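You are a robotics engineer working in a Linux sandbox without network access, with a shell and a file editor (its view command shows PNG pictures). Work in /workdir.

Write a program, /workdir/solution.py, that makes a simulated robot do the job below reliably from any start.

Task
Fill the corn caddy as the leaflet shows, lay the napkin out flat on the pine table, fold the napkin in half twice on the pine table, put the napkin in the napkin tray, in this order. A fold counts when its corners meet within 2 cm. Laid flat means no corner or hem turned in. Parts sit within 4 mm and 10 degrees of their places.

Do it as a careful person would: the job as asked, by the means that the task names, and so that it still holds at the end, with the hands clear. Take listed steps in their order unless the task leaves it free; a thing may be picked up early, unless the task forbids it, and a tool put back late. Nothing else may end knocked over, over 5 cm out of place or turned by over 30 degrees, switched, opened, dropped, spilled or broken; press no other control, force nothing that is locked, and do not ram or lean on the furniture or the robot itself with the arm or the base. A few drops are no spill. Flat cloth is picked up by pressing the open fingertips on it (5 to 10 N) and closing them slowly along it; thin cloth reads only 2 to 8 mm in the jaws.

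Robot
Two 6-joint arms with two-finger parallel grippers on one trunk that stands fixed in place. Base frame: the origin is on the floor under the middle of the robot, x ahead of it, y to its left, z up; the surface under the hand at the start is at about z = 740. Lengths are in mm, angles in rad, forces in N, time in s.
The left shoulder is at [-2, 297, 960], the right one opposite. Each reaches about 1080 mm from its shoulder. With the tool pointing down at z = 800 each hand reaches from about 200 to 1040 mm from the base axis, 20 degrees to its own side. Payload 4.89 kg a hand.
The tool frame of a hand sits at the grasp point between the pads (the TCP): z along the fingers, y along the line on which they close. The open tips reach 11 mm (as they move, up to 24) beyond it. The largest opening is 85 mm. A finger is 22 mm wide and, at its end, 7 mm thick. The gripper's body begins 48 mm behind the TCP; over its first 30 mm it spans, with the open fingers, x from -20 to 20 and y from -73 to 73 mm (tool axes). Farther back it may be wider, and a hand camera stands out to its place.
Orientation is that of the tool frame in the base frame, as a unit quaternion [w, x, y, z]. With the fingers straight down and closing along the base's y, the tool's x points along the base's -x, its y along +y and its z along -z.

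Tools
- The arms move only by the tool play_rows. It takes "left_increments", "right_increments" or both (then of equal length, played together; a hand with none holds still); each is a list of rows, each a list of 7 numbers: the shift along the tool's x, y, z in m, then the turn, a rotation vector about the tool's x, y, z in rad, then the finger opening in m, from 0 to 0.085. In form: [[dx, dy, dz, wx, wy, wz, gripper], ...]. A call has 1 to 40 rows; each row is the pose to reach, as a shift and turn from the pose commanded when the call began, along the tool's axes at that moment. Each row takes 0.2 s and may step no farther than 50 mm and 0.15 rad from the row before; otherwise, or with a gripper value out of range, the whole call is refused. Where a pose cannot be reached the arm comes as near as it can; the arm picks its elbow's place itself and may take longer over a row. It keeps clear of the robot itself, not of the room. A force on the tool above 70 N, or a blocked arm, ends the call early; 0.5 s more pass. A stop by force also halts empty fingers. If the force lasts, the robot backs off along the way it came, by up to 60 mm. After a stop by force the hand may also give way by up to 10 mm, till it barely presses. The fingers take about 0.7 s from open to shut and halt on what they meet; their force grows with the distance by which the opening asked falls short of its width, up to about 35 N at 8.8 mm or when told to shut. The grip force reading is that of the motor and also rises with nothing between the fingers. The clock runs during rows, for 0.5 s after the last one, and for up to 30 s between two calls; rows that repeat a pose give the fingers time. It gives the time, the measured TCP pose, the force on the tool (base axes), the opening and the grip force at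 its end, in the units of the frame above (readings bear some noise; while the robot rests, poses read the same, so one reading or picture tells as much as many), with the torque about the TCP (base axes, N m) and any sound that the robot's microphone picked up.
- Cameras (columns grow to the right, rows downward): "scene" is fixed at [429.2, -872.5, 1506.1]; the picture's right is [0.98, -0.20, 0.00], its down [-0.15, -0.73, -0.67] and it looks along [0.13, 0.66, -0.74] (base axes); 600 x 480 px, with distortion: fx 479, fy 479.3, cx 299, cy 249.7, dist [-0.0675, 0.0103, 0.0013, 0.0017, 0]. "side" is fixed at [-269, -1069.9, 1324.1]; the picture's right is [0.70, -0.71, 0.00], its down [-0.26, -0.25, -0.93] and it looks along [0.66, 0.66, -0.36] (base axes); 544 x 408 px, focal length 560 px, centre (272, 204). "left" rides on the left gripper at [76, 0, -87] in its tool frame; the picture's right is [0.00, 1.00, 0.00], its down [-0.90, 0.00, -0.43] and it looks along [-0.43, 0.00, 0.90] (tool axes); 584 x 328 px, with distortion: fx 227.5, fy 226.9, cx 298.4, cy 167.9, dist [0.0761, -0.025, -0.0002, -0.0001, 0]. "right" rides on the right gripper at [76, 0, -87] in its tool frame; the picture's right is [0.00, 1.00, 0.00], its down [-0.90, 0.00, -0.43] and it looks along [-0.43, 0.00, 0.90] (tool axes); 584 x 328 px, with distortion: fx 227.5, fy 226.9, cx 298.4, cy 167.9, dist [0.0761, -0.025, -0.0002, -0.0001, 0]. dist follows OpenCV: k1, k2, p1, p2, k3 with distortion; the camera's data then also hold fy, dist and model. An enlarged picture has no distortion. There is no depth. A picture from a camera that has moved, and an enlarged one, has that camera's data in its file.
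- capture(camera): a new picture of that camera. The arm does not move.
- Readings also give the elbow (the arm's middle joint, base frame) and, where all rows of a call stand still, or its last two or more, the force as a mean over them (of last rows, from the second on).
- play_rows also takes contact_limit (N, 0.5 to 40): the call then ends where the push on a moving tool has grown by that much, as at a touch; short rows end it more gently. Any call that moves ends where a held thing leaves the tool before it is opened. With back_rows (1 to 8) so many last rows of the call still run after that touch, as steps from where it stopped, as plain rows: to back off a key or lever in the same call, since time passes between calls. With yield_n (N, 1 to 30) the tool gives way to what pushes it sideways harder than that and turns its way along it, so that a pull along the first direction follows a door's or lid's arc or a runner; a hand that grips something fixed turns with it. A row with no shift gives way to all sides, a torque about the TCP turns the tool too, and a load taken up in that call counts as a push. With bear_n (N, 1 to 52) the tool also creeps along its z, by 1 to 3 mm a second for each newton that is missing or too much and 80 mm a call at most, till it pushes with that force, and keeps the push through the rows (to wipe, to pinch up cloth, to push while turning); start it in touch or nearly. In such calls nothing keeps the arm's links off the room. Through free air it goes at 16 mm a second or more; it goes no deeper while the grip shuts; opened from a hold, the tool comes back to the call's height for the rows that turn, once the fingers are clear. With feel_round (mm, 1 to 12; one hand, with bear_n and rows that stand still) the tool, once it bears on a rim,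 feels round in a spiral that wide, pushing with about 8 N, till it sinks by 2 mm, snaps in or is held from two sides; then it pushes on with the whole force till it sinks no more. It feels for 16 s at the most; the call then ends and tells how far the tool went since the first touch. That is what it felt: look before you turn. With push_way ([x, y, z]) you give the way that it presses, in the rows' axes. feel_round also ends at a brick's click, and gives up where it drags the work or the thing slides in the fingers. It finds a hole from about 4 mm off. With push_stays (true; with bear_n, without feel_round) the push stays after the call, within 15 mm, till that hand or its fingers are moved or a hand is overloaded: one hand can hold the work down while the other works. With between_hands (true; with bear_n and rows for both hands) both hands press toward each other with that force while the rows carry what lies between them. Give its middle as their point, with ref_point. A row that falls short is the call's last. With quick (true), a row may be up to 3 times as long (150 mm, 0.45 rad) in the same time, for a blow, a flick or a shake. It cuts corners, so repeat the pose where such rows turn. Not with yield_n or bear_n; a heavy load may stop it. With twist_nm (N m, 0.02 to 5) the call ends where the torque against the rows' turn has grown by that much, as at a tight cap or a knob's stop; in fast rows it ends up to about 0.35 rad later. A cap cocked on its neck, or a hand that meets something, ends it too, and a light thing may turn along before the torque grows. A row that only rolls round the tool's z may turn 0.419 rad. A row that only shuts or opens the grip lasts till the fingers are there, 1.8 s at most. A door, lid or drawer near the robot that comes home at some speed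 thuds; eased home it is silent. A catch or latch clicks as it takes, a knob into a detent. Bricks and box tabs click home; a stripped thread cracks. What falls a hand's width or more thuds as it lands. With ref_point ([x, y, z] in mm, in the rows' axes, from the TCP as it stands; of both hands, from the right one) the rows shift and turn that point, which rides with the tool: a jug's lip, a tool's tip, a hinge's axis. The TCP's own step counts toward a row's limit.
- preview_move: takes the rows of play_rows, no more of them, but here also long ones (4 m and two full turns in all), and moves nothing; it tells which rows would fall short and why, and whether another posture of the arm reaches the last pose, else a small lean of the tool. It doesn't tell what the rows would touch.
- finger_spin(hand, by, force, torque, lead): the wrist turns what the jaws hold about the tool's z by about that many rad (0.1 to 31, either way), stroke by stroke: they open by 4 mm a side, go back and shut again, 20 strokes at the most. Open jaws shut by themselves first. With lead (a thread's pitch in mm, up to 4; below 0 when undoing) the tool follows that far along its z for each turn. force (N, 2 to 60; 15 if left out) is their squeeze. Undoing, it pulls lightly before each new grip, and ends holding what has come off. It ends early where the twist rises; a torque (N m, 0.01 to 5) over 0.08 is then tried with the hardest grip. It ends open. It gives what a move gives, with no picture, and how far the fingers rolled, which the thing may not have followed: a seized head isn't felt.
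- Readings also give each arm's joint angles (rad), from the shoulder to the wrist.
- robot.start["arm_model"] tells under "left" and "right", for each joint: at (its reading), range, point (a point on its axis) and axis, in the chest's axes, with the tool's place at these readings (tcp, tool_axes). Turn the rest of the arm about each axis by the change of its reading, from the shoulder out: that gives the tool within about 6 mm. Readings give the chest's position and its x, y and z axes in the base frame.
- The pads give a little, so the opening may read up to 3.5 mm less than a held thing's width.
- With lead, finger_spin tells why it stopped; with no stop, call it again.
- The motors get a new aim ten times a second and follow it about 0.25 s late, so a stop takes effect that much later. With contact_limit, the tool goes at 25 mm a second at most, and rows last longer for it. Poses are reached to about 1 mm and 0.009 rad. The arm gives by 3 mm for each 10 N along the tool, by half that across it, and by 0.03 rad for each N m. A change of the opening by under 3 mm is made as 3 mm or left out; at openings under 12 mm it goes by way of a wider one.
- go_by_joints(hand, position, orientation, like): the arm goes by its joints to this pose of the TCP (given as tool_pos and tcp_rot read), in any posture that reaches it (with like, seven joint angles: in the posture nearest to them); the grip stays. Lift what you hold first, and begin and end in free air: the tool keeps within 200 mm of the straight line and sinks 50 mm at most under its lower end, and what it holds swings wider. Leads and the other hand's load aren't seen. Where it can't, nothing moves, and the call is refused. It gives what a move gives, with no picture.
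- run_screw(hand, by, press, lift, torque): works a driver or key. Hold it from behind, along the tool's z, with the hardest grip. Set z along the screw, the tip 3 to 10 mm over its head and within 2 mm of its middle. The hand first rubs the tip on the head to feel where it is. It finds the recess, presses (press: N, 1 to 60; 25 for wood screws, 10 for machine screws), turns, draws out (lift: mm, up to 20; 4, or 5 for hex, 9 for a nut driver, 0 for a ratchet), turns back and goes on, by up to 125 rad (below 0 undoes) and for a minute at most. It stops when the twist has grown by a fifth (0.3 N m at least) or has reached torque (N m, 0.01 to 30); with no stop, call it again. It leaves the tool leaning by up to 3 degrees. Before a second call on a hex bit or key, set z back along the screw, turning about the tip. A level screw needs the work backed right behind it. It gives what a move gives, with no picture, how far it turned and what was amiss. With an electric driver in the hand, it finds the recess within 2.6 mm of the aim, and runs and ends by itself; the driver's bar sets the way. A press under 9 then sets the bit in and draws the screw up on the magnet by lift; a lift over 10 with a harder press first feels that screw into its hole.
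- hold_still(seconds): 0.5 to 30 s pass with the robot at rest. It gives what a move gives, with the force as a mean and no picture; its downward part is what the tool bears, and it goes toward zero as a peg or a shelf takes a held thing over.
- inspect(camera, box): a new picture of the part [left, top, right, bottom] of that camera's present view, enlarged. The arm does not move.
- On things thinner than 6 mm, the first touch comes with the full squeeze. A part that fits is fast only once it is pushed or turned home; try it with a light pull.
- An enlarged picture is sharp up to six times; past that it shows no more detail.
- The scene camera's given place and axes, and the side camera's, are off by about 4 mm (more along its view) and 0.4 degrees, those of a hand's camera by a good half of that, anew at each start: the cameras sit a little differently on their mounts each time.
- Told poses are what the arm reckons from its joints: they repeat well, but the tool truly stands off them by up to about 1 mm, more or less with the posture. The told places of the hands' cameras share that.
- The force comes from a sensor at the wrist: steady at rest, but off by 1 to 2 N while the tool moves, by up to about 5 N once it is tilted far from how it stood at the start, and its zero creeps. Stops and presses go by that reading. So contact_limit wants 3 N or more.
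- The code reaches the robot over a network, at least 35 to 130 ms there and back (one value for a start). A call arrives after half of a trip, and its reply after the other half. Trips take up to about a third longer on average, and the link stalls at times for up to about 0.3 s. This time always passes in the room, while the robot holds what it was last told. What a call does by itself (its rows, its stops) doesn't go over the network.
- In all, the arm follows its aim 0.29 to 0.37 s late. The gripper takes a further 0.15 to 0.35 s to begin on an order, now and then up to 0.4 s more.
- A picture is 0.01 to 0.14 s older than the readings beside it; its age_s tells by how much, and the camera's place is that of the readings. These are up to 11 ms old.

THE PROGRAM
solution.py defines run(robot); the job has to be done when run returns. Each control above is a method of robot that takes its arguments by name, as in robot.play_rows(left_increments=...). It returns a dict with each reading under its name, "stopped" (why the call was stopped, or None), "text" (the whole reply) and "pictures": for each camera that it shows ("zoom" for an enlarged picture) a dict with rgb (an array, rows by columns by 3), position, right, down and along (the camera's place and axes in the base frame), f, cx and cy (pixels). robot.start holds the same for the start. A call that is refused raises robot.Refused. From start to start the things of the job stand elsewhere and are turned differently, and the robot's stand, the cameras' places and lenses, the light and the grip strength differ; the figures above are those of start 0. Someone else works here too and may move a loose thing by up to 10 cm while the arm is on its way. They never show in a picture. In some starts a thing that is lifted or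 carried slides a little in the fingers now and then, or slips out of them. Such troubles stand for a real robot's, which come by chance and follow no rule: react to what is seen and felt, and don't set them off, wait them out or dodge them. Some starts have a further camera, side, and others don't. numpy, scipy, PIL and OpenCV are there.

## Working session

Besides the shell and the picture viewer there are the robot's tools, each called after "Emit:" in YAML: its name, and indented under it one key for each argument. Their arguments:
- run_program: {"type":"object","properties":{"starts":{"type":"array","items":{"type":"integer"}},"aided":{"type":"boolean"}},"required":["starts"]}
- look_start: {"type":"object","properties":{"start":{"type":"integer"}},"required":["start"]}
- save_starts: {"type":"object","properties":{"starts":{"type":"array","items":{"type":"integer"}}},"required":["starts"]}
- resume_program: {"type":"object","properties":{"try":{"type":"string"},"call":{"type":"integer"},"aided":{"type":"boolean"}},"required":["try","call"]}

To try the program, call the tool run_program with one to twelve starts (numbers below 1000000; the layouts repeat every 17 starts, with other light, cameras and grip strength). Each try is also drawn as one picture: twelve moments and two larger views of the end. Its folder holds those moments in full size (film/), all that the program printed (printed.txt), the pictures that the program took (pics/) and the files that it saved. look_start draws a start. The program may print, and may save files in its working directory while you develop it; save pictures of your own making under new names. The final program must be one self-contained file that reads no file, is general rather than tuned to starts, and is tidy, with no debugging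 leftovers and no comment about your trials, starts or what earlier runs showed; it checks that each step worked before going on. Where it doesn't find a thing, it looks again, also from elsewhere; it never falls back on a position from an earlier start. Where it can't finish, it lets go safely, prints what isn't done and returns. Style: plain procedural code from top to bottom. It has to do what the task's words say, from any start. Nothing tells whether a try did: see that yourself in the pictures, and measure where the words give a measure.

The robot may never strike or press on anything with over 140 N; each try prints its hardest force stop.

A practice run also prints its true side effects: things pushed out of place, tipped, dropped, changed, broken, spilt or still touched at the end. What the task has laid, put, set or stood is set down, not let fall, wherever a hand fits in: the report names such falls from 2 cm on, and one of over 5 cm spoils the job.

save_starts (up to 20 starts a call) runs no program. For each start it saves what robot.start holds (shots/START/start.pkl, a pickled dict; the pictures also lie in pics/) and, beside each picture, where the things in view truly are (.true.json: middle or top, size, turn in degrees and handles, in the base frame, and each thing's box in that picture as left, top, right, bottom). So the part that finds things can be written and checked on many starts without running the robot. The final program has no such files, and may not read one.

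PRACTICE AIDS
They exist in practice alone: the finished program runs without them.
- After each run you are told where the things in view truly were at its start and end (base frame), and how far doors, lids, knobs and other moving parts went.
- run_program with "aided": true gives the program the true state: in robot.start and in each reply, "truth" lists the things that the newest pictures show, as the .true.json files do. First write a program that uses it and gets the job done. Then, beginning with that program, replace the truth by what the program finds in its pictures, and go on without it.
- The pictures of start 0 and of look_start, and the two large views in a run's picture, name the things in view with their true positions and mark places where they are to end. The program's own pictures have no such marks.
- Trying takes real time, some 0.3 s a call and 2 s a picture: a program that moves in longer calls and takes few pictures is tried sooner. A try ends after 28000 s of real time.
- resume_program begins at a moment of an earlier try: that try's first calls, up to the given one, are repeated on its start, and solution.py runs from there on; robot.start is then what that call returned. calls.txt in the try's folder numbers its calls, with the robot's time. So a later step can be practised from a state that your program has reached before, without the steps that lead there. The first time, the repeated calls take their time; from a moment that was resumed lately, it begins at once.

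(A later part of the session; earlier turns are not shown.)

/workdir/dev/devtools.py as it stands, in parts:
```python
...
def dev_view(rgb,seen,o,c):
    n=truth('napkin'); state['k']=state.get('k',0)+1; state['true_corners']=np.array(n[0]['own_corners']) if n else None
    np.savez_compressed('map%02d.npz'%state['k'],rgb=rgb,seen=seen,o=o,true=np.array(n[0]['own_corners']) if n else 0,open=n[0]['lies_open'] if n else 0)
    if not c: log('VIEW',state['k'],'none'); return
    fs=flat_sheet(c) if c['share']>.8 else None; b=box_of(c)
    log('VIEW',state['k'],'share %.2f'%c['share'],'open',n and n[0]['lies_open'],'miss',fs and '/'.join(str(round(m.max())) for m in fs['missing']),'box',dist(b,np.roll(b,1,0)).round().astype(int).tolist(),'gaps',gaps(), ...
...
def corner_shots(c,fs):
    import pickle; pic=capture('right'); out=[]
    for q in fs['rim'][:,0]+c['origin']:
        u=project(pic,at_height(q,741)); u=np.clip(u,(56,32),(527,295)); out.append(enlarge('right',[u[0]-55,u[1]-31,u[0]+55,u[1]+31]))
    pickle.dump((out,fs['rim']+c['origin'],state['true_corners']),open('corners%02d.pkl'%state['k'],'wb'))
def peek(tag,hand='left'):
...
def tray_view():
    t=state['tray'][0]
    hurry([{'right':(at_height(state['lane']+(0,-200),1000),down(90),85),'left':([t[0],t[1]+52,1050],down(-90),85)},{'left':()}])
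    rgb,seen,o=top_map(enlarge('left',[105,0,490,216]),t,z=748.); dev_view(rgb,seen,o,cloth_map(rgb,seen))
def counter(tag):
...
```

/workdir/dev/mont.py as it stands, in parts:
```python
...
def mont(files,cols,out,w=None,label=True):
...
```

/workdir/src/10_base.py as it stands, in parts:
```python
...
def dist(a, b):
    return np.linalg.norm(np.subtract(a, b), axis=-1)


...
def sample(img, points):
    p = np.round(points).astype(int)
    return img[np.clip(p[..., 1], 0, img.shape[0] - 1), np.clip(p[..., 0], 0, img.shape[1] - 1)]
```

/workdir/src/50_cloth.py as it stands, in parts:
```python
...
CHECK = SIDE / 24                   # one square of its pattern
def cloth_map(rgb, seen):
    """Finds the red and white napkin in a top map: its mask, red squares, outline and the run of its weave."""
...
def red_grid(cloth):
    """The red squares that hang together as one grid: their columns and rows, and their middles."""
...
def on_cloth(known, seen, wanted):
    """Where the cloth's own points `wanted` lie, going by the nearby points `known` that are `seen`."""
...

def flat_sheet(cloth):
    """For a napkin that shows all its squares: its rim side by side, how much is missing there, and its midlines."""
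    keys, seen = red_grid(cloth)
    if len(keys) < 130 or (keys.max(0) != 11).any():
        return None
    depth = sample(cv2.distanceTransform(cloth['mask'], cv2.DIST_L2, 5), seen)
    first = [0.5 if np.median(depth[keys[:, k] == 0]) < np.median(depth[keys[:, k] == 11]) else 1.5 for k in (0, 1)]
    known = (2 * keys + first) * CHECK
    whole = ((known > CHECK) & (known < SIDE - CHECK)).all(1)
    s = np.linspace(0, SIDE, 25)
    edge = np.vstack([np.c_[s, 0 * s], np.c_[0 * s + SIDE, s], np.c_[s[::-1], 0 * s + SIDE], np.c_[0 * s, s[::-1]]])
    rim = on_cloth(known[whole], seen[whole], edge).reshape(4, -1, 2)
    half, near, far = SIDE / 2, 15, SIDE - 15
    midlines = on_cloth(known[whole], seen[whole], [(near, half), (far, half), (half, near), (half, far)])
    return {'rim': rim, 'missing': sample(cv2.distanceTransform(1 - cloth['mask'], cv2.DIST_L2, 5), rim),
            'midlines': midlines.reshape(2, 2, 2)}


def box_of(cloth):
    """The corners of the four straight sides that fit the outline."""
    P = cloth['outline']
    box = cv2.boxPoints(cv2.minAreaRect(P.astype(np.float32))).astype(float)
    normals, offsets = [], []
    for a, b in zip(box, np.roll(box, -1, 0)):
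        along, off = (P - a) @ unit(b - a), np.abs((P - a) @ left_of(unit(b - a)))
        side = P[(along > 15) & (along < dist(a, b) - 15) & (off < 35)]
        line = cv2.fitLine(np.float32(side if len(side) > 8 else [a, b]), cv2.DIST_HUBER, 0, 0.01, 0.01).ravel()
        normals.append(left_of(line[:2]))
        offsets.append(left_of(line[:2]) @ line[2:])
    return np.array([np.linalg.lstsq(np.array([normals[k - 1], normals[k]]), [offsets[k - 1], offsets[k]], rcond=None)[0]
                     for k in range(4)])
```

View /workdir/v/m.png

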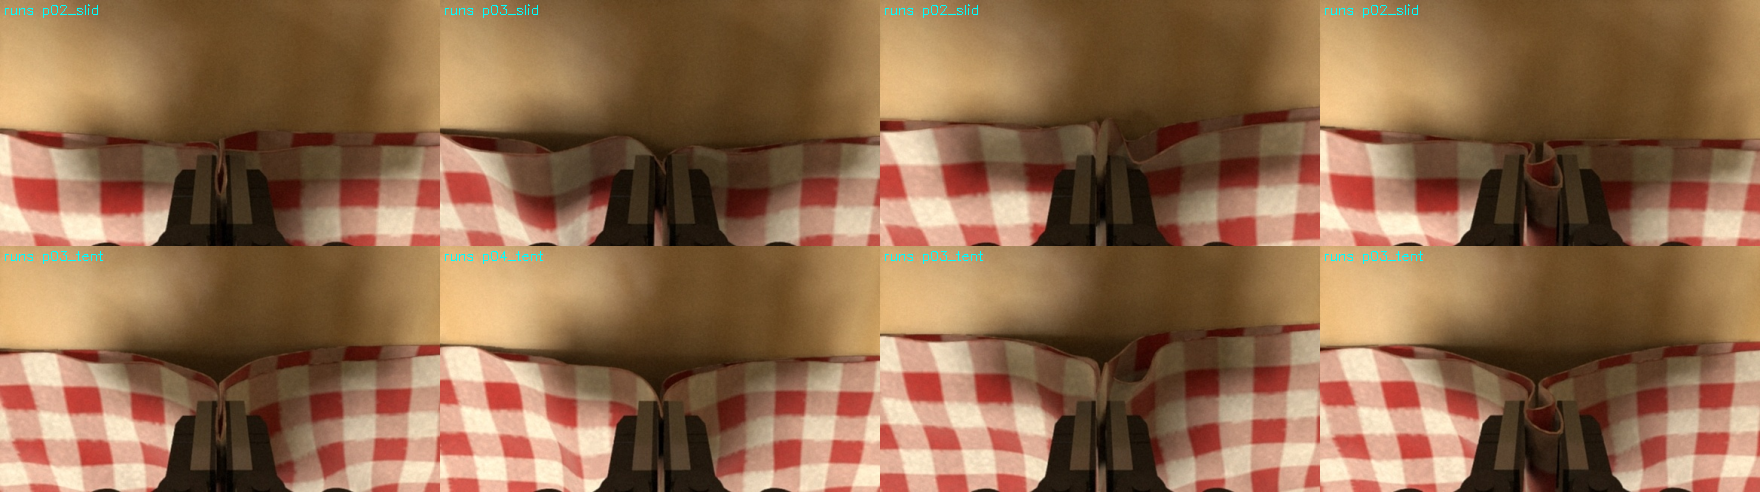

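```bash
cd /workdir; python3 - <<'EOF'
s=open('src/50_cloth.py').read()
a=s.index("def flat_sheet("); b=s.index("def box_of(")
s=s[:a]+'''def top_layer(cloth, folds):
    """The uppermost layer of a napkin folded so many times, going by its squares; None if they don't all show.

    Gives its rim side by side, its corners and midlines, how much of it is missing at the rim,
    and how far the napkin's outline stands out beyond it.
    """
    keys, seen = red_grid(cloth)
    count = keys.max(0) + 1
    if sorted(count) != [(12, 12), (6, 12), (6, 6)][folds].__iter__().__class__ and False or len(keys) < 0.9 * count.prod():
        return None
    depth = sample(cv2.distanceTransform(cloth['mask'], cv2.DIST_L2, 5), seen)
    first = [0.5 if np.median(depth[keys[:, k] == 0]) < np.median(depth[keys[:, k] == count[k] - 1]) else 1.5 for k in (0, 1)]
    known, size = (2 * keys + first) * CHECK, 2 * count * CHECK
    whole = ((known > CHECK) & (known < size - CHECK)).all(1)
    s = np.linspace(0, 1, 25)
    edge = np.vstack([np.c_[s, 0 * s], np.c_[0 * s + 1, s], np.c_[s[::-1], 0 * s + 1], np.c_[0 * s, s[::-1]]])
    rim = on_cloth(known[whole], seen[whole], edge * size).reshape(4, -1, 2)
    drawn = cv2.fillPoly(np.ones_like(cloth['mask']), [np.int32(np.round(rim.reshape(-1, 2)))], 0)
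    return {'rim': rim + cloth['origin'], 'corners': rim[:, 0] + cloth['origin'],
            'midlines': np.array([[rim[3, 12], rim[1, 12]], [rim[0, 12], rim[2, 12]]]) + cloth['origin'],
            'missing': sample(cv2.distanceTransform(1 - cloth['mask'], cv2.DIST_L2, 5), rim),
            'beyond': sample(cv2.distanceTransform(drawn, cv2.DIST_L2, 5), cloth['outline']).max()}


'''.replace("sorted(count) != [(12, 12), (6, 12), (6, 6)][folds].__iter__().__class__ and False","sorted(count) != [[12, 12], [6, 12], [6, 6]][folds]")+s[b:]
open('src/50_cloth.py','w').write(s)
s=open('dev/devtools.py').read().replace("flat_sheet(c) if c['share']>.8","top_layer(c,0) if c['share']>.8").replace("dev_view(rgb,seen,o,cloth_map(rgb,seen))","c=cloth_map(rgb,seen); c and c.update(origin=o); dev_view(rgb,seen,o,c)").replace("fs['rim'][:,0]+c['origin']","fs['corners']").replace("fs['rim']+c['origin']","fs['rim']")
open('dev/devtools.py','w').write(s)
EOF
cat > dev/off.py <<'EOF'
import glob,sys,numpy as np,cv2
for f in ('src/10_base.py','src/50_cloth.py','src/60_napkin.py'): exec(open('/workdir/'+f).read())
def log(*a): pass
def load(f):
    d=np.load(f); c=cloth_map(d['rgb'],d['seen'])
    if c: c['origin']=d['o']; c['true']=d['true']; c['rgb']=d['rgb']; c['open']=d['open']
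    return c
EOF
cat > /tmp/a.py <<'EOF'
exec(open('/workdir/dev/off.py').read())
for f in sorted(glob.glob('runs/02[56]_start*/map*.npz')+glob.glob('runs/017_start*/map*.npz')+glob.glob('runs/03*/map*.npz')):
    d=np.load(f); t=d['true']
    if not t.ndim: continue
    D=np.linalg.norm(t[:,None]-t,axis=2); g=np.sort(D[np.triu_indices(4,1)])
    folds=2 if g[-1]<45 else 1 if g[1]<32 and g[2]>300 else None
    if folds is None: continue
    c=load(f); L=top_layer(c,folds); keys,_=red_grid(c)
    out=f'{f[5:-4]} f{folds} gap {g[-1] if folds==2 else g[1]:.0f} share {c["share"]:.3f} grid {keys.max(0)+1} {len(keys)}'
    if L:
        e=np.linalg.norm(L['corners'][:,None]-t[:,:2],axis=2).min(1); out+=f' miss {L["missing"].max():.0f} beyond {L["beyond"]:.0f} sides {dist(L["corners"],np.roll(L["corners"],1,0)).round()} err {np.sort(e)[:3-folds].round()}'
    print(out)
EOF
python3 /tmp/a.py
```

```text
017_start0/map06 f1 gap 6 share 0.492 grid [12  6] 72 miss 11 beyond 4 sides [180. 351. 177. 353.] err [2. 9.]
017_start0/map07 f1 gap 5 share 0.470 grid [12  6] 68 miss 12 beyond 5 sides [180. 337. 178. 329.] err [2. 8.]
017_start0/map08 f2 gap 17 share 0.250 grid [6 6] 36 miss 4 beyond 5 sides [172. 176. 177. 177.] err [3.]
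017_start13/map05 f1 gap 24 share 0.482 grid [12  6] 72 miss 5 beyond 5 sides [175. 347. 173. 349.] err [4. 4.]
017_start14/map05 f1 gap 4 share 0.494 grid [12  6] 72 miss 6 beyond 6 sides [179. 347. 178. 356.] err [5. 6.]
017_start14/map06 f2 gap 28 share 0.258 grid [6 6] 35 miss 9 beyond 9 sides [179. 174. 169. 178.] err [4.]
017_start14/map07 f2 gap 28 share 0.257 grid [7 6] 32
017_start16/map06 f1 gap 10 share 0.487 grid [12  6] 72 miss 5 beyond 4 sides [176. 348. 174. 352.] err [2. 6.]
017_start2/map06 f1 gap 10 share 0.495 grid [12  6] 72 miss 5 beyond 4 sides [179. 352. 175. 360.] err [5. 9.]
025_start0/map06 f1 gap 21 share 0.496 grid [12  6] 72 miss 5 beyond 7 sides [176. 352. 177. 347.] err [2. 3.]
025_start0/map07 f2 gap 24 share 0.255 grid [6 6] 35 miss 12 beyond 8 sides [180. 177. 177. 174.] err [4.]
025_start14/map05 f1 gap 8 share 0.490 grid [12  6] 72 miss 6 beyond 2 sides [179. 353. 177. 356.] err [6. 9.]
026_start10/map06 f1 gap 17 share 0.489 grid [12  6] 72 miss 6 beyond 15 sides [181. 353. 172. 349.] err [0. 5.]
026_start10/map07 f2 gap 22 share 0.243 grid [6 6] 36 miss 19 beyond 17 sides [172. 170. 173. 172.] err [2.]
026_start10/map08 f2 gap 28 share 0.277 grid [6 6] 36 miss 12 beyond 17 sides [168. 178. 182. 179.] err [7.]
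026_start13/map06 f1 gap 13 share 0.488 grid [12  6] 72 miss 5 beyond 13 sides [176. 348. 175. 345.] err [3. 3.]
026_start14/map05 f1 gap 9 share 0.495 grid [12  6] 72 miss 5 beyond 6 sides [177. 355. 176. 350.] err [2. 3.]
026_start14/map06 f2 gap 13 share 0.256 grid [6 6] 36 miss 4 beyond 3 sides [178. 178. 178. 176.] err [4.]
026_start2/map06 f1 gap 26 share 0.503 grid [12  6] 72 miss 5 beyond 8 sides [180. 352. 181. 354.] err [10. 12.]
026_start2/map07 f2 gap 17 share 0.260 grid [6 6] 36 miss 3 beyond 11 sides [170. 179. 183. 169.] err [12.]
026_start3/map06 f1 gap 8 share 0.483 grid [12  6] 72 miss 5 beyond 7 sides [175. 342. 175. 344.] err [2. 2.]
026_start7/map09 f1 gap 9 share 0.486 grid [12  6] 70 miss 5 beyond 3 sides [175. 356. 177. 353.] err [1. 2.]
026_start8/map05 f1 gap 11 share 0.482 grid [12  6] 72 miss 6 beyond 12 sides [177. 355. 171. 346.] err [2. 6.]
030_start8/map01 f2 gap 39 share 0.259 grid [7 6] 37
031_start8/map01 f2 gap 27 share 0.264 grid [6 6] 36 miss 4 beyond 20 sides [164. 179. 170. 172.] err [2.]
031_start8/map02 f2 gap 40 share 0.280 grid [6 7] 36
```

```bash
cd /workdir && cat src/35_survey.py dev/c2.py dev/caddytools.py dev/kv.py
```

```text
# ---------------------------------------------------------------- surveying the table

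CRUISE = 892.0                      # TCP height at which the hand and its load clear everything on the table
MOST_YAW = 135                      # the right wrist's safe range either way


def yaw_of(R):
    return wrap(heading(R[:, 1]) - 90)


def route(p, R, opening=None):
    """The right hand's way to above `p` at cruising height, with the wrist turning through the middle of its range."""
    p0, R0 = pose('right')
    legs = [{'right': (at_height(p0, CRUISE),)}] if p0[2] < CRUISE - 8 else []
    if abs(yaw_of(R) - yaw_of(R0)) > 60 or dist(p, p0) > 250:
        between = (p0 + p) / 2
        out = between[:2] - ARM_AXIS['right']
        legs.append({'right': (at_height(ARM_AXIS['right'] + unit(out) * max(dist(out, 0), 310), max(between[2], CRUISE)),
                               down((yaw_of(R) + yaw_of(R0)) / 2))})
    return legs + [{'right': (at_height(p, max(p[2], CRUISE - 8)), R, opening)}, {'right': ()}]


def reachable(p, R):
    out = dist((p - 242 * R[:, 2])[:2], ARM_AXIS['right'])
    return abs(yaw_of(R)) <= MOST_YAW and 215 < out < 860 and (out > 370 or playable(route(p, R) + [{'right': (p,)}]))


def aim_at(target, yaw, back, height, tilt=0):
    """Holds the right hand's camera `height` above the table and `back` from the target, looking along `yaw`."""
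    R = down(yaw, tilt)
    hurry(route(at_height(target[:2] - back * towards(yaw), TABLE + height) - R @ (76, 0, -87), R, 85))


def find_caddy():
    """Looks for the caddy from above, first where it was last seen."""
    last = [state['caddy']['p'][:2]] if 'caddy' in state else []
    for spot in last + [pose('right')[0][:2], (450, -380), (500, -100), (500, -650), (750, -380)]:
        aim_at(np.maximum(spot, (400, -700)), 0, 70, 400)
        pic = photo()
        caddy = find_base('caddy', [pic], pic['position'], 350)
        if caddy:
            state['caddy'] = caddy
            return True
    return False


def calibrate():
    """Finds the error of the right camera's mount from four views of the caddy."""
    caddy, pics = state['caddy'], []
    for yaw, back, height, tilt in ((100, 260, 330, 20), (100, 70, 270, 0), (0, 60, 270, 0), (-100, 70, 270, 0)):
        aim_at(caddy['p'], yaw, back, height, tilt)
        pics.append(photo(surround([caddy], 22)))
    caddy, error = find_base('caddy', pics, caddy['p'], 150) or caddy, state['mount']['right']
    stiffness = 1 / np.array([20, 20, 0.1, 0.001, 0.001, 0.1, 3, 3, 4, 0.008, 0.008, 0.008]) ** 2
    for reach in (10, 6, 3, 2, 1.5):
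        found = [edges_near(caddy, mount(pic, error), reach, []) for pic in pics]
        if not all(found):
            return False
        slopes = [np.c_[lever(f, middle(caddy), np.eye(3)), -lever(f, pic['position'], pic['tool'][1])] for f, pic in zip(found, pics)]
        x = match_edges(found, slopes, stiffness, np.r_[0, 0, TABLE - caddy['p'][2], 0, 0, 0, -error], reach)[0]
        caddy, error = nudged(caddy, x, middle(caddy), np.eye(3)), error + x[6:]
    views = [fit(caddy, [mount(pic, error)], FLAT, (2,)) for pic in pics]
    log('calib', error[:3].round(1), np.degrees(error[3:]).round(2), np.round([(v['met'], dist(v['p'], caddy['p'])) for v in views], 2).ravel())  #dev
    if any(view['met'] < 0.45 or dist(view['p'], caddy['p']) > 1 for view in views):
        return False
    state['mount']['right'], state['caddy'] = error, thing('caddy', at_height(caddy['p'], TABLE), turned(UP, heading(caddy['R'][:, 0])))
    return True


def seat_of(k):
    return thing(SEATS[k][0], placed(state['caddy'], SEATS[k][1]), np.eye(3))


def known_things(but=None):
    loose = [item for item in state['loose'] if item is not but]
    return [state['caddy'], *state['board'], *[seat_of(k) for k in state['seated']], *loose]


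def table_edge(pics):
    """The x of the table's edge next to the robot: the first long step to darker on the way from the caddy."""
    steps = []
    for pic in pics:
        rgb, seen, origin = top_map(pic, state['caddy']['p'], 300, TABLE - 1)
        light = smooth(np.log(rgb.mean(2) + 6), 2)
        usable = ~grow(~seen | (light < np.percentile(light[seen], 80) - 1.3), 8)
        steps.append(np.where(usable, np.gradient(light, axis=1), 0)[np.r_[:170, 430:600], :290])
    step = np.percentile(np.vstack(steps), 85, axis=0)
    peaks = np.flatnonzero((step == ndimage.maximum_filter1d(step, 15)) & (step >= min(0.022, step.max())))
    return origin[0] + peaks[-1]


def covered_cells(pics, known):
    """The cells of the table where no picture shows bare pine or a known thing."""
    X, Y = np.meshgrid(np.arange(240), np.arange(350))
    cells = np.dstack([CORNER + (np.dstack([X, Y]) + 0.5) * CELL, np.full(X.shape, TABLE + 2)])
    covered = cells[..., 0] > state['edge'] + 15
    for pic in pics:
        other = pic['shades'][..., SHADES.index('wood')] < 0.4
        for item in known:
            other &= ~silhouette(pic, item)
        seen = (unit(cells - pic['position']) @ pic['along'] > 0.58) & in_view(pic, cells.reshape(-1, 3)).reshape(X.shape)
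        covered &= cv2.morphologyEx(np.uint8(sample(other, project(pic, cells)) | ~seen), cv2.MORPH_CLOSE, disc(2)) > 0
    return cv2.morphologyEx(np.uint8(covered), cv2.MORPH_OPEN, disc(2))


def survey(shift=(0, 0)):
    """Looks the caddy and the table behind it over from three sides and notes what is where."""
    centre = state['caddy']['p'] + (165 + shift[0], shift[1] - 10, 0)
    field = centre + np.array([(x, y, 20) for x in (-195, 195) for y in (-200, 200)])
    wide, close = [], []
    for yaw, back, tilt in ((-90, 300, 18), (0, 170, 6), (90, 300, 18)):
        aim_at(centre, yaw, back, 470, tilt)
        wide.append(photo())
        close.append(photo(field))
    read_survey(wide, close, centre)


def read_survey(wide, close, centre):
    caddy = find_base('caddy', wide + close, state['caddy']['p'], 200) or state['caddy']
    board = find_base('board', wide + close, centre, 250)
    state.update(caddy=caddy, board=[board] if board else [], loose=[])
    state['edge'] = state.get('edge') or table_edge(wide)
    state['barred'] = cv2.morphologyEx(covered_cells(wide, known_things()), cv2.MORPH_OPEN, disc(9)) > 0
    state['barred'][:, int((state['edge'] + DEPTH) / CELL):] = True
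    for item in known_things():
        account_for(item, close)
    open_seats = [k for k in range(len(SEATS)) if k not in state['seated']]
    for k in sorted(open_seats, key=lambda k: ['cup', 'lid', 'lavender', 'chili', 'holder', 'salt'].index(SEATS[k][0])):
        item = find_part(SEATS[k][0], close, centre, 340, known_things(), [seat_of(j) for j in open_seats if SEATS[j][0] == SEATS[k][0]])
        item = dev_check(SEATS[k][0], item)  #dev
        if item:
            state['loose'].append(item)
            account_for(item, close)
    state['covered'] = covered_cells(wide, known_things())


def relief(centre, but=None, half=330):
    """The heights of everything round `centre` at 1 mm a pixel, as they are and widened by 2, 4 and 7 mm, and their origin."""
    origin = np.round(centre[:2]) - half
    places = origin + np.dstack(np.meshgrid(np.arange(2 * half), np.arange(2 * half)))
    top = np.float32(TABLE + np.maximum(8 * cell_at(state['covered'], places),
                                        np.minimum(2 * (places[..., 0] - state['edge'] - DEPTH), 280)))
    for item in known_things(but):
        points = placed(item, SHAPES[item['kind']]['skin'][:, :3])
        px = np.round(points[:, :2] - origin).astype(int)
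        there = ((px >= 0) & (px < 2 * half)).all(1)
        np.maximum.at(top, (px[there, 1], px[there, 0]), points[there, 2] + 0.5)
    top = cv2.morphologyEx(top, cv2.MORPH_CLOSE, disc(5))
    return [top, *[cv2.dilate(top, disc(r)) for r in (2, 4, 7)]], origin


def hand_points(opening):
    """Points on the hand's surface, dense on its fingertips."""
    points = []
    for k, (low, high) in enumerate(hand_boxes(opening)):
        counts = ((high - low) / (4 if k in (0, 1, 4, 5) else 12)).astype(int) + 2
        grid = np.stack(np.meshgrid(*[np.linspace(a, b, n) for a, b, n in zip(low, high, counts)]), -1).reshape(-1, 3)
        points.append(grid[(grid[:, 2] == high[2]) | (grid[:, 0] == low[0]) | (grid[:, 0] == high[0])])
    return np.vstack(points)


def crowding(ground, p, R, opening):
    """How badly the hand at this pose is hemmed in: 0 with room to spare, over 10 where it would touch."""
    maps, origin = ground
    key = ('hand', round(opening))
    if key not in state:
        state[key] = hand_points(opening)
    points = state[key] @ R.T + p
    depths = [(sample(heights, points[:, :2] - origin) + 0.7 - points[:, 2]).max() for heights in maps]
    return sum(weight * (np.clip(depth, 0, 2) / 2 + np.clip(depth, 0, 40) / 80) for weight, depth in zip((20, 6, 2, 0.7), depths))
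def run(robot):
    begin(robot)
    state['lenses']={h:(robot.start['pictures'][h],pose(h)) for h in HANDS}; state['mount']={h:np.zeros(6) for h in HANDS}
    try:
        hurry([{'left':([420,430,1080],down(-20),85)}])
        log('RESULT',fill_caddy(),'edge',state.get('edge'),'real',round(time.time()-state['t0']))
        aim_at(state['caddy']['p'],0,100,330); photo()
    finally:
        dev_save()
import pickle
KIND={'salt shaker':'salt','chili shaker':'chili','lavender shaker':'lavender','butter cup':'cup','butter cup lid':'lid','corn holder':'holder','corn caddy':'caddy','seasoning board':'board'}
def dev_keep(pic):
    state.setdefault('kept',[]).append({**{k:v for k,v in pic.items()},'truth':state.get('truth'),'mount':state['mount'].copy(),'clock':state['now']['clock']})
def dev_found(kind,found): pass
def true_of(item):
    c=[t for t in state.get('truth') or [] if KIND.get(t['name'])==item['kind']]
    return min(c,key=lambda t:dist(t['centre'],middle(item))) if c else None
def dev_error(item):
    t=true_of(item)
    return '' if not t else 'ERR %s tilt %.0f/%d'%((middle(item)-t['centre']).round(1),np.degrees(np.arccos(min(1,item['R'][2,2]))),t['tilt'])
def dev_check(kind,item):
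    t=item and true_of(item)
    if not item or (t and dist(t['centre'],middle(item))>5): log('DETECT',kind,item and (middle(item).round(),round(item['met'],2),round(item['like'],2)),t and t['centre'])
    return item
def dev_save():
    keep=[{k:(cv2.imencode('.png',v)[1] if k=='rgb' else v) for k,v in p.items()} for p in state.get('kept',[])]
    pickle.dump(keep,open('kept.pkl','wb'))
import sys,time; sys.path.insert(0,'/workdir/dev')
from dv import *
g=use('10_base.py','20_shapes.py','30_finding.py','35_survey.py','40_caddy.py'); exec(open('/workdir/dev/caddytools.py').read(),g)
g['dev_found']=lambda k,f:g.__setitem__('LAST',f); globals().update(g)
def kept(run,n):
    K=pickle.load(open(f'/workdir/runs/{run}_start{n}/kept.pkl','rb'))
    for p in K: p['rgb']=cv2.imdecode(p['rgb'],1)
    return K
def ready(p,m=None):
    return develop(mount(p,p['mount']['right'] if m is None else m))
def at(K,t): return [p for p in K if abs(p['clock']-t)<.25]
def draw(pic,items,s=1.5):
    im=cv2.resize(pic['rgb'],None,fx=s,fy=s,interpolation=cv2.INTER_CUBIC)
    for it in items:
        f=edges_near(it,pic,1,[o for o in items if o is not it])
        if f:
            for q in (project(pic,f['X'])+.5)*s-.5: cv2.circle(im,(int(q[0]*16),int(q[1]*16)),10,(0,255,255),-1,cv2.LINE_AA,4)
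    return im
```

```bash
cd /workdir && grep -n "^def \|^[A-Z_]* = " src/20_shapes.py src/30_finding.py src/40_caddy.py; sed -n '/^def calibrate/,/^def /p;/^def corrected/,/^def /p;/^def mounted/,/^def /p' src/20_shapes.py src/30_finding.py | head -70; sed -n '/^def fill_caddy/,$p' src/40_caddy.py
```

```text
src/20_shapes.py:5:SHADES = ('yellow', 'red', 'purple', 'white', 'steel', 'green', 'brown', 'wood')
src/20_shapes.py:8:def lathe(profile, at=(0, 0), sides=40):
src/20_shapes.py:33:def slab(length, breadth, height, shade):
src/20_shapes.py:46:def shape_of(*pieces):
src/20_shapes.py:54:def shaker(shade):
src/20_shapes.py:59:def ring(at, bore, height, shade):
src/20_shapes.py:64:def post(at, foot, height, shade):
src/20_shapes.py:70:SEATS = [('salt', (-70, 30, 6), 22), ('chili', (0, 30, 6), 22), ('lavender', (70, 30, 6), 22), ('cup', (0, -34, 6), 19),
src/20_shapes.py:72:SHAPES = {
src/20_shapes.py:87:def thing(kind, place, axes):
src/20_shapes.py:91:def placed(item, points):
src/20_shapes.py:95:def middle(item):
src/20_shapes.py:99:def inside(item, points):
src/20_shapes.py:110:def hidden(points, eye, items):
src/20_shapes.py:122:def reach_of_tips(opening):
src/20_shapes.py:126:def hand_boxes(opening):
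src/20_shapes.py:136:def behind_fingers(pic, points):
src/20_shapes.py:147:def in_view(pic, points):
src/20_shapes.py:152:def colours_at(image, px):
src/20_shapes.py:157:def edges_near(item, pic, reach, others):
src/20_shapes.py:183:def match_edges(found, slopes, stiffness, pull, reach):
src/20_shapes.py:197:def lever(f, centre, axes):
src/20_shapes.py:202:def nudged(item, x, centre, axes):
src/20_shapes.py:207:def fit(item, pics, play, reaches=(5, 2), others=(), axes=np.eye(3)):
src/30_finding.py:5:CORNER = np.array([0.0, -1050.0])   # where the maps of the table begin
src/30_finding.py:6:CELL = 5                            # their cells' size
src/30_finding.py:9:def cell_at(cells, places):
src/30_finding.py:13:def ramp(value, low, high):
src/30_finding.py:17:def develop(pic):
src/30_finding.py:40:def mount(pic, error):
src/30_finding.py:48:def photo(points=None, hand='right'):
src/30_finding.py:65:def surround(items, margin):
src/30_finding.py:70:def visible_spots(item, pic, others=()):
src/30_finding.py:79:def likeness(item, shifts, pics):
src/30_finding.py:89:def silhouette(pic, item, shade=None):
src/30_finding.py:98:def account_for(item, pics):
src/30_finding.py:105:def patches(shade, pics, centre, half, heights, size, most):
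src/30_finding.py:128:def resting(kind, axes, spot):
src/30_finding.py:134:def search(kind, near, z, postures, span, pics):
src/30_finding.py:146:def rated(item, pics, others=()):
src/30_finding.py:159:LEAST_MARK = {'salt': 0.9, 'chili': 0.35, 'lavender': 0.12, 'cup': 0.5, 'lid': 0.4, 'holder': 0.72}
src/30_finding.py:162:def believable(item, others):
src/30_finding.py:172:DEPTH = 495                         # the back of the table, from this far behind its edge, belongs to the standing leaflet
src/30_finding.py:173:FLAT = (8, 8, 0.2, 0.05, 0.05, 6)   # the play of a thing that stands flat on the table
src/30_finding.py:174:LOOSE = (8, 8, 4, 12, 12, 12)       # and of one that may lean
src/30_finding.py:177:def find_base(kind, pics, centre, half):
src/30_finding.py:189:def support(point, bases):
src/30_finding.py:198:def postures_of(tilts, step):
src/30_finding.py:202:def best_of(rough, pics, known):
src/30_finding.py:208:def find_part(kind, pics, centre, half, known, guesses=()):
src/40_caddy.py:6:HOLDS = {'salt': (34, 40, 45), 'chili': (34, 40, 45), 'lavender': (34, 40, 45), 'cup': (50, 19, 30), 'lid': (15, 13.5, 19),
src/40_caddy.py:10:def turn_onto(a, b):
src/40_caddy.py:14:def grips(item):
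src/40_caddy.py:46:def best_grip(item):
src/40_caddy.py:60:def note(old, new):
src/40_caddy.py:65:def examine(item, yaw):
src/40_caddy.py:81:def sits(item, k):
src/40_caddy.py:87:def lower(p, force, step=5):
src/40_caddy.py:93:def in_world(held):
src/40_caddy.py:98:def in_tool(item):
src/40_caddy.py:103:def gripping(across):
src/40_caddy.py:107:def let_go():
src/40_caddy.py:114:def pick(item, grip):
src/40_caddy.py:141:def see_held(held, pic, others=()):
src/40_caddy.py:158:def look_at_held(held, others=()):
src/40_caddy.py:162:def upright_with(held, yaw):
src/40_caddy.py:167:def free_place(held, grip, old):
src/40_caddy.py:193:def put_down(held, grip, old):
src/40_caddy.py:212:def seat_pose(held, k, yaw):
src/40_caddy.py:217:def see_caddy(pic, others):
src/40_caddy.py:226:def seat(held, k, grip, old):
src/40_caddy.py:274:def handle(item, k):
src/40_caddy.py:286:def fill_one(seats):
src/40_caddy.py:311:def check_seats():
src/40_caddy.py:329:def fill_caddy():
def fill_caddy():
    """Fills the caddy in the leaflet's order, and tells whether every part is in its place."""
    state.update(seated=[], loose=[], board=[], failed=[])
    if not any(find_caddy() and calibrate() for attempt in range(4)):
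        return False
    for attempt in range(3):
        survey()
        for step in ((0, 1, 2), (3,), (4,), (5, 6)):
            while any(k not in state['seated'] for k in step):
                if not fill_one([k for k in step if k not in state['seated']]):
                    return False
        if check_seats():
            return True
    return False
```

```bash
cd /workdir && sed -n 17,64p src/30_finding.py; sed -n '/^def find_base/,/^def support/p' src/30_finding.py; sed -n '/^def check_seats/,/^def fill_caddy/p' src/40_caddy.py; grep -h calib runs/023_start*/log.txt | cut -c1-60 | head -12; python3 - <<'EOF'
import json,glob,numpy as np,pickle
for n in range(17):
    T={}
    for f in glob.glob(f'shots/{n}/**/*.true.json',recursive=True):
        j=json.load(open(f)); j=j if isinstance(j,list) else j.get('things',j)
        for t in j:
            if t['name']=='napkin tray' and 'top' not in t: continue
            T[t['name']]=t
    E=T['pine table']['top'][0]-395; ty=T['pine table']['top'][1]
    f=lambda k,key:(np.array(T[k][key][:2])-(E,ty)).round().astype(int).tolist()+[round(T[k].get('yaw',0))] if k in T else None
    print(n,int(E),int(ty),'tray',f('napkin tray','top'),'board',f('seasoning board','centre'),'caddy',f('corn caddy','centre'),'nap',f('napkin','centre'))
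EOF
```

```text
def develop(pic):
    """Adds the picture's tones, and for each of SHADES how much each pixel looks like it, judged against the pine."""
    L = np.log(smooth(pic['rgb'], 0.6) + 6)
    tint = np.dstack([L[..., 0] - L[..., 1], L[..., 2] - L[..., 1], L[..., 1]])
    pine = (np.abs(tint[..., :2] - (0.21, -0.4)) < (0.09, 0.13)).all(2) & (tint[..., 2] > np.percentile(tint[..., 2], 80) - 0.5)
    tint -= np.median(tint[pine], 0) if pine.mean() > 0.05 else (0.21, -0.4, 5)
    r, b, light = np.moveaxis(tint, 2, 0)
    neutral = ramp(np.abs(r + 0.55 * b), 0.14, 0.07) * ramp(b, 0.6, 0.45)
    pine = (neutral > 0.9) & (np.abs(b - 0.3 * light) < 0.14) & (light > -0.8)
    sheen, shadow = (local_mean(v, pine, min(0.06 * pic['f'], 25)) for v in (b, light))
    white = neutral * ramp(b - sheen, 0.05, 0.15)
    pic['shades'] = np.float32(np.dstack([
        ramp(b, -0.15, -0.45) * ramp(r, 0.45, 0.3), ramp(r, 0.15, 0.4) * ramp(b, 0.55, 0.4) * ramp(b + r, -0.3, 0),
        ramp(b, 0.35, 0.6) * ramp(r, -0.25, -0.1), white, np.maximum(white, neutral * ramp(light - shadow, -0.15, -0.35)),
        ramp(-r - 0.6 * b, 0.08, 0.22) * ramp(b, -0.3, -0.15),
        ramp(light, -0.3, -0.55) * ramp(r + 0.55 * b, 0.03, 0.09) * ramp(r + b, 0.55, 0.4),
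        neutral * ramp(np.abs(b - sheen), 0.2, 0.12) * ramp(light, -1.1, -0.8)]))
    pic['unexplained'] = pic['shades'].copy()
    L = np.log(smooth(pic['rgb'], 0.6) + 14)
    pic['tones'] = 0.6 * L.mean(2, keepdims=True) + 1.6 * (L - L.mean(2, keepdims=True))
    return pic


def mount(pic, error):
    """Sets a hand camera's place and axes right by the error of its mount (shift and turn, in the tool frame)."""
    R = pic['tool'][1]
    pic['position'] = pic['told'][0] + R @ error[:3]
    pic['right'], pic['down'], pic['along'] = Rotation.from_rotvec(R @ error[3:]).apply(pic['told'][1:])
    return pic


def photo(points=None, hand='right'):
    """A picture of a hand's camera: all of it, or enlarged so that it just holds the points."""
    p, R = pose(hand)
    if points is None:
        pic = capture(hand)
    else:
        first, (p0, R0) = state['lenses'][hand]
        px = project(first, (points - p) @ R @ R0.T + p0)
        size = np.array(first['rgb'].shape[1::-1], float)
        half = size * np.clip((np.ptp(px, axis=0) / size).max(), 1 / 6, 1) / 2
        centre = np.clip((px.min(0) + px.max(0)) / 2, half, size - half)
        pic = enlarge(hand, [*(centre - half), *(centre + half)])
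    pic = {**pic, 'tool': (p, R), 'opening': width(hand), 'told': np.array([pic[k] for k in ('position', 'right', 'down', 'along')], float)}
    dev_keep(pic)  #dev
    return develop(mount(pic, state['mount'][hand]))


def find_base(kind, pics, centre, half):
    """Finds the caddy or the seasoning board."""
    found = []
    for near in patches({'caddy': 'green', 'board': 'brown'}[kind], pics, centre, half, [TABLE + 8], 170, 3):
        rough = search(kind, near, TABLE, [turned(UP, a) for a in range(0, 360, 12)], 32, pics)[0]
        for flip in (0, 180):
            close = search(kind, rough['p'][:2], TABLE, [turned(UP, flip + a) @ rough['R'] for a in range(-6, 7, 3)], 8, pics)[0]
            found.append(rated(fit(close, pics, FLAT, (9, 4, 2)), pics))
    best = max(found, key=lambda item: item['merit'], default=None)
    return best if best and best['met'] > 0.3 and best['like'] > 0.35 else None


def support(point, bases):
def check_seats():
    """Looks at the caddy from two sides and keeps only those parts on the list that are seen in their seats."""
    pics = []
    for yaw in (90, -90):
        aim_at(state['caddy']['p'], yaw, 150, 300, 5)
        pics.append(photo(surround([state['caddy'], *map(seat_of, state['seated'])], 25)))
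    state['caddy'] = find_base('caddy', pics, state['caddy']['p'], 200) or state['caddy']
    things, seen = known_things(), []
    for k in state['seated']:
        others = [other for other in things if other['kind'] == 'caddy' or dist(other['p'], seat_of(k)['p']) > 1]
        item = rated(fit(seat_of(k), pics, (2, 2, 1, 3, 3, 3), (4, 2), others), pics, others)
        log('check', k, 'met %.2f mark %.2f' % (item['met'], item['mark']))  #dev
        if believable(item, others) and sits(item, k):
            seen.append(k)
    state['seated'] = [k for k in state['seated'] if k in seen or (SEATS[k][0] == 'cup' and k + 1 in seen)]
    return len(state['seated']) == len(SEATS)


def fill_caddy():
11.2 calib [-0.5  0.3  2.8] [-0.06  0.34  0.11] [0.89 0.25 0
12.5 calib [ 0.7 -1.8 -0.6] [-0.16  0.08 -0.54] [0.89 0.17 0
13.8 calib [ 1.3  0.5 -1. ] [-0.01 -0.21  0.04] [0.87 0.18 0
11.6 calib [ 2.   3.1 -5.5] [-0.1   0.07 -0.02] [0.87 0.36 0
12.2 calib [ 0.7  0.1 -3.3] [-0.01  0.31  0.12] [0.85 0.18 0
12.2 calib [-0.3 -1.3  0.8] [-0.08 -0.62  0.33] [0.79 0.15 0
11.3 calib [ 0.6  2.5 -3.7] [-0.05 -0.04  0.17] [0.89 0.23 0
11.0 calib [ 1.8 -0.9 -2.4] [ 0.25  0.16 -0.23] [0.89 0.39 0
11.0 calib [-0.5  0.  -1. ] [-0.14 -0.01  0.26] [0.84 0.11 0
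11.8 calib [-0.3  1.4 -1.9] [-0.01 -0.11 -0.05] [0.87 0.26 0
11.8 calib [ 0.5 -0.  -1.8] [0.12 0.01 0.17] [0.82 0.26 0.76
11.6 calib [-0.2 -0.1 -0.5] [-0.28 -0.23  0.28] [0.88 0.14 0
0 353 -240 tray [163, 549, -96] board [290, -130, -90] caddy [104, -154, -80] nap [245, 206, 0]
1 403 -190 tray [145, 520, -98] board [269, -117, -90] caddy [101, -133, -90] nap [283, 210, 0]
2 353 -290 tray [161, 519, -94] board [290, -130, -90] caddy [109, -101, -82] nap [293, 161, 0]
3 353 -290 tray [168, 553, -92] board [279, -118, -93] caddy [103, -107, -91] nap [233, 200, 0]
4 403 -190 tray [165, 527, -80] board [290, -130, -90] caddy [101, -141, -90] nap [188, 220, 0]
5 403 -190 tray [174, 548, -76] board [290, -130, -90] caddy [88, -119, -92] nap [254, 248, 0]
6 353 -240 tray [154, 528, -81] board [275, -117, -93] caddy [98, -157, -90] nap [244, 172, 0]
7 403 -240 tray [149, 512, -95] board [290, -130, -90] caddy [94, -111, -95] nap [266, 174, 0]
8 353 -290 tray [182, 528, -67] board [290, -130, -90] caddy [119, -110, -92] nap [214, 240, 0]
9 303 -240 tray [174, 559, -67] board [290, -130, -90] caddy [98, -124, -86] nap [248, 262, 0]
10 253 -290 tray [182, 524, -71] board [289, -127, -84] caddy [116, -134, -89] nap [327, 206, 0]
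11 203 -190 tray [146, 525, -83] board [288, -137, -92] caddy [115, -141, -94] nap [236, 228, 0]
12 353 -290 tray [184, 542, -90] board [290, -130, -90] caddy [90, -146, -91] nap [286, 239, 0]
13 253 -290 tray [183, 549, -90] board [274, -119, -91] caddy [103, -117, -84] nap [265, 237, 0]
14 253 -190 tray [135, 552, -88] board [298, -127, -92] caddy [95, -115, -85] nap [305, 238, 0]
15 353 -240 tray [176, 534, -106] board [277, -139, -87] caddy [98, -131, -96] nap [265, 139, 0]
16 303 -290 tray [139, 539, -85] board [290, -127, -92] caddy [91, -123, -86] nap [195, 220, 0]
```

```bash
cd /workdir && cat > /tmp/a.py <<'EOF'
exec(open('/workdir/dev/off.py').read())
import pickle
ims=[]
for f in sorted(glob.glob('runs/026_start*/corners*.pkl')):
    c=load(f.replace('corners','map').replace('pkl','npz')); L=top_layer(c,0); pics,rim,t=pickle.load(open(f,'rb'))
    off=np.linalg.norm(L['corners'][:,None]-t[:,:2],axis=2); j=off.argmin(1)
    print(f[9:-4],'share %.3f'%c['share'],'corner miss',L['missing'][:,0].round(),'side miss',L['missing'][:,2:-2].max(1).round(),'off',off.min(1).round(),'z',(t[j,2]-740).astype(int),'len',dist(L['corners'],np.roll(L['corners'],-1,0)).round())
    for k in range(4):
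        if L['missing'][k,0]>=4 or off[k].min()>9:
            im=cv2.resize(pics[k]['rgb'][...,::-1],(292,164)); cv2.putText(im,'%s m%d o%d z%d'%(f[14:-4].replace('/corners',' '),L['missing'][k,0],off[k].min(),t[j[k],2]-740),(3,14),0,.45,(255,255,255),1); ims.append(im)
sys.path.insert(0,'dev'); from mont import mont
mont(ims[:24],6,'v/m.png')
EOF
python3 /tmp/a.py
```

```text
start10/corners05 share 0.972 corner miss [0. 3. 1. 6.] side miss [1. 1. 1. 2.] off [4. 2. 2. 6.] z [3 1 1 1] len [355. 348. 346. 353.]
start13/corners05 share 0.934 corner miss [0. 0. 3. 4.] side miss [1. 8. 1. 2.] off [8. 7. 1. 5.] z [6 1 1 3] len [330. 326. 342. 349.]
start14/corners04 share 0.984 corner miss [1. 2. 2. 3.] side miss [1. 1. 1. 1.] off [4. 6. 2. 2.] z [5 1 1 1] len [354. 354. 350. 349.]
start2/corners04 share 0.932 corner miss [ 5. 11.  8.  6.] side miss [1. 4. 2. 2.] off [ 6. 13. 10. 13.] z [11  3  1 11] len [333. 340. 347. 354.]
start2/corners05 share 0.988 corner miss [9. 0. 6. 6.] side miss [1. 2. 3. 2.] off [ 7.  5. 11. 12.] z [11  1  1 12] len [346. 356. 354. 356.]
start3/corners05 share 0.926 corner miss [ 0.  6. 11.  4.] side miss [3. 5. 3. 1.] off [5. 8. 8. 4.] z [3 1 1 1] len [316. 353. 348. 343.]
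start7/corners08 share 0.983 corner miss [0. 5. 4. 2.] side miss [1. 1. 4. 1.] off [2. 3. 2. 1.] z [1 6 2 5] len [351. 354. 349. 346.]
start8/corners04 share 0.971 corner miss [1. 1. 0. 4.] side miss [1. 1. 2. 1.] off [2. 1. 7. 4.] z [10  1  1  1] len [354. 347. 344. 346.]
```

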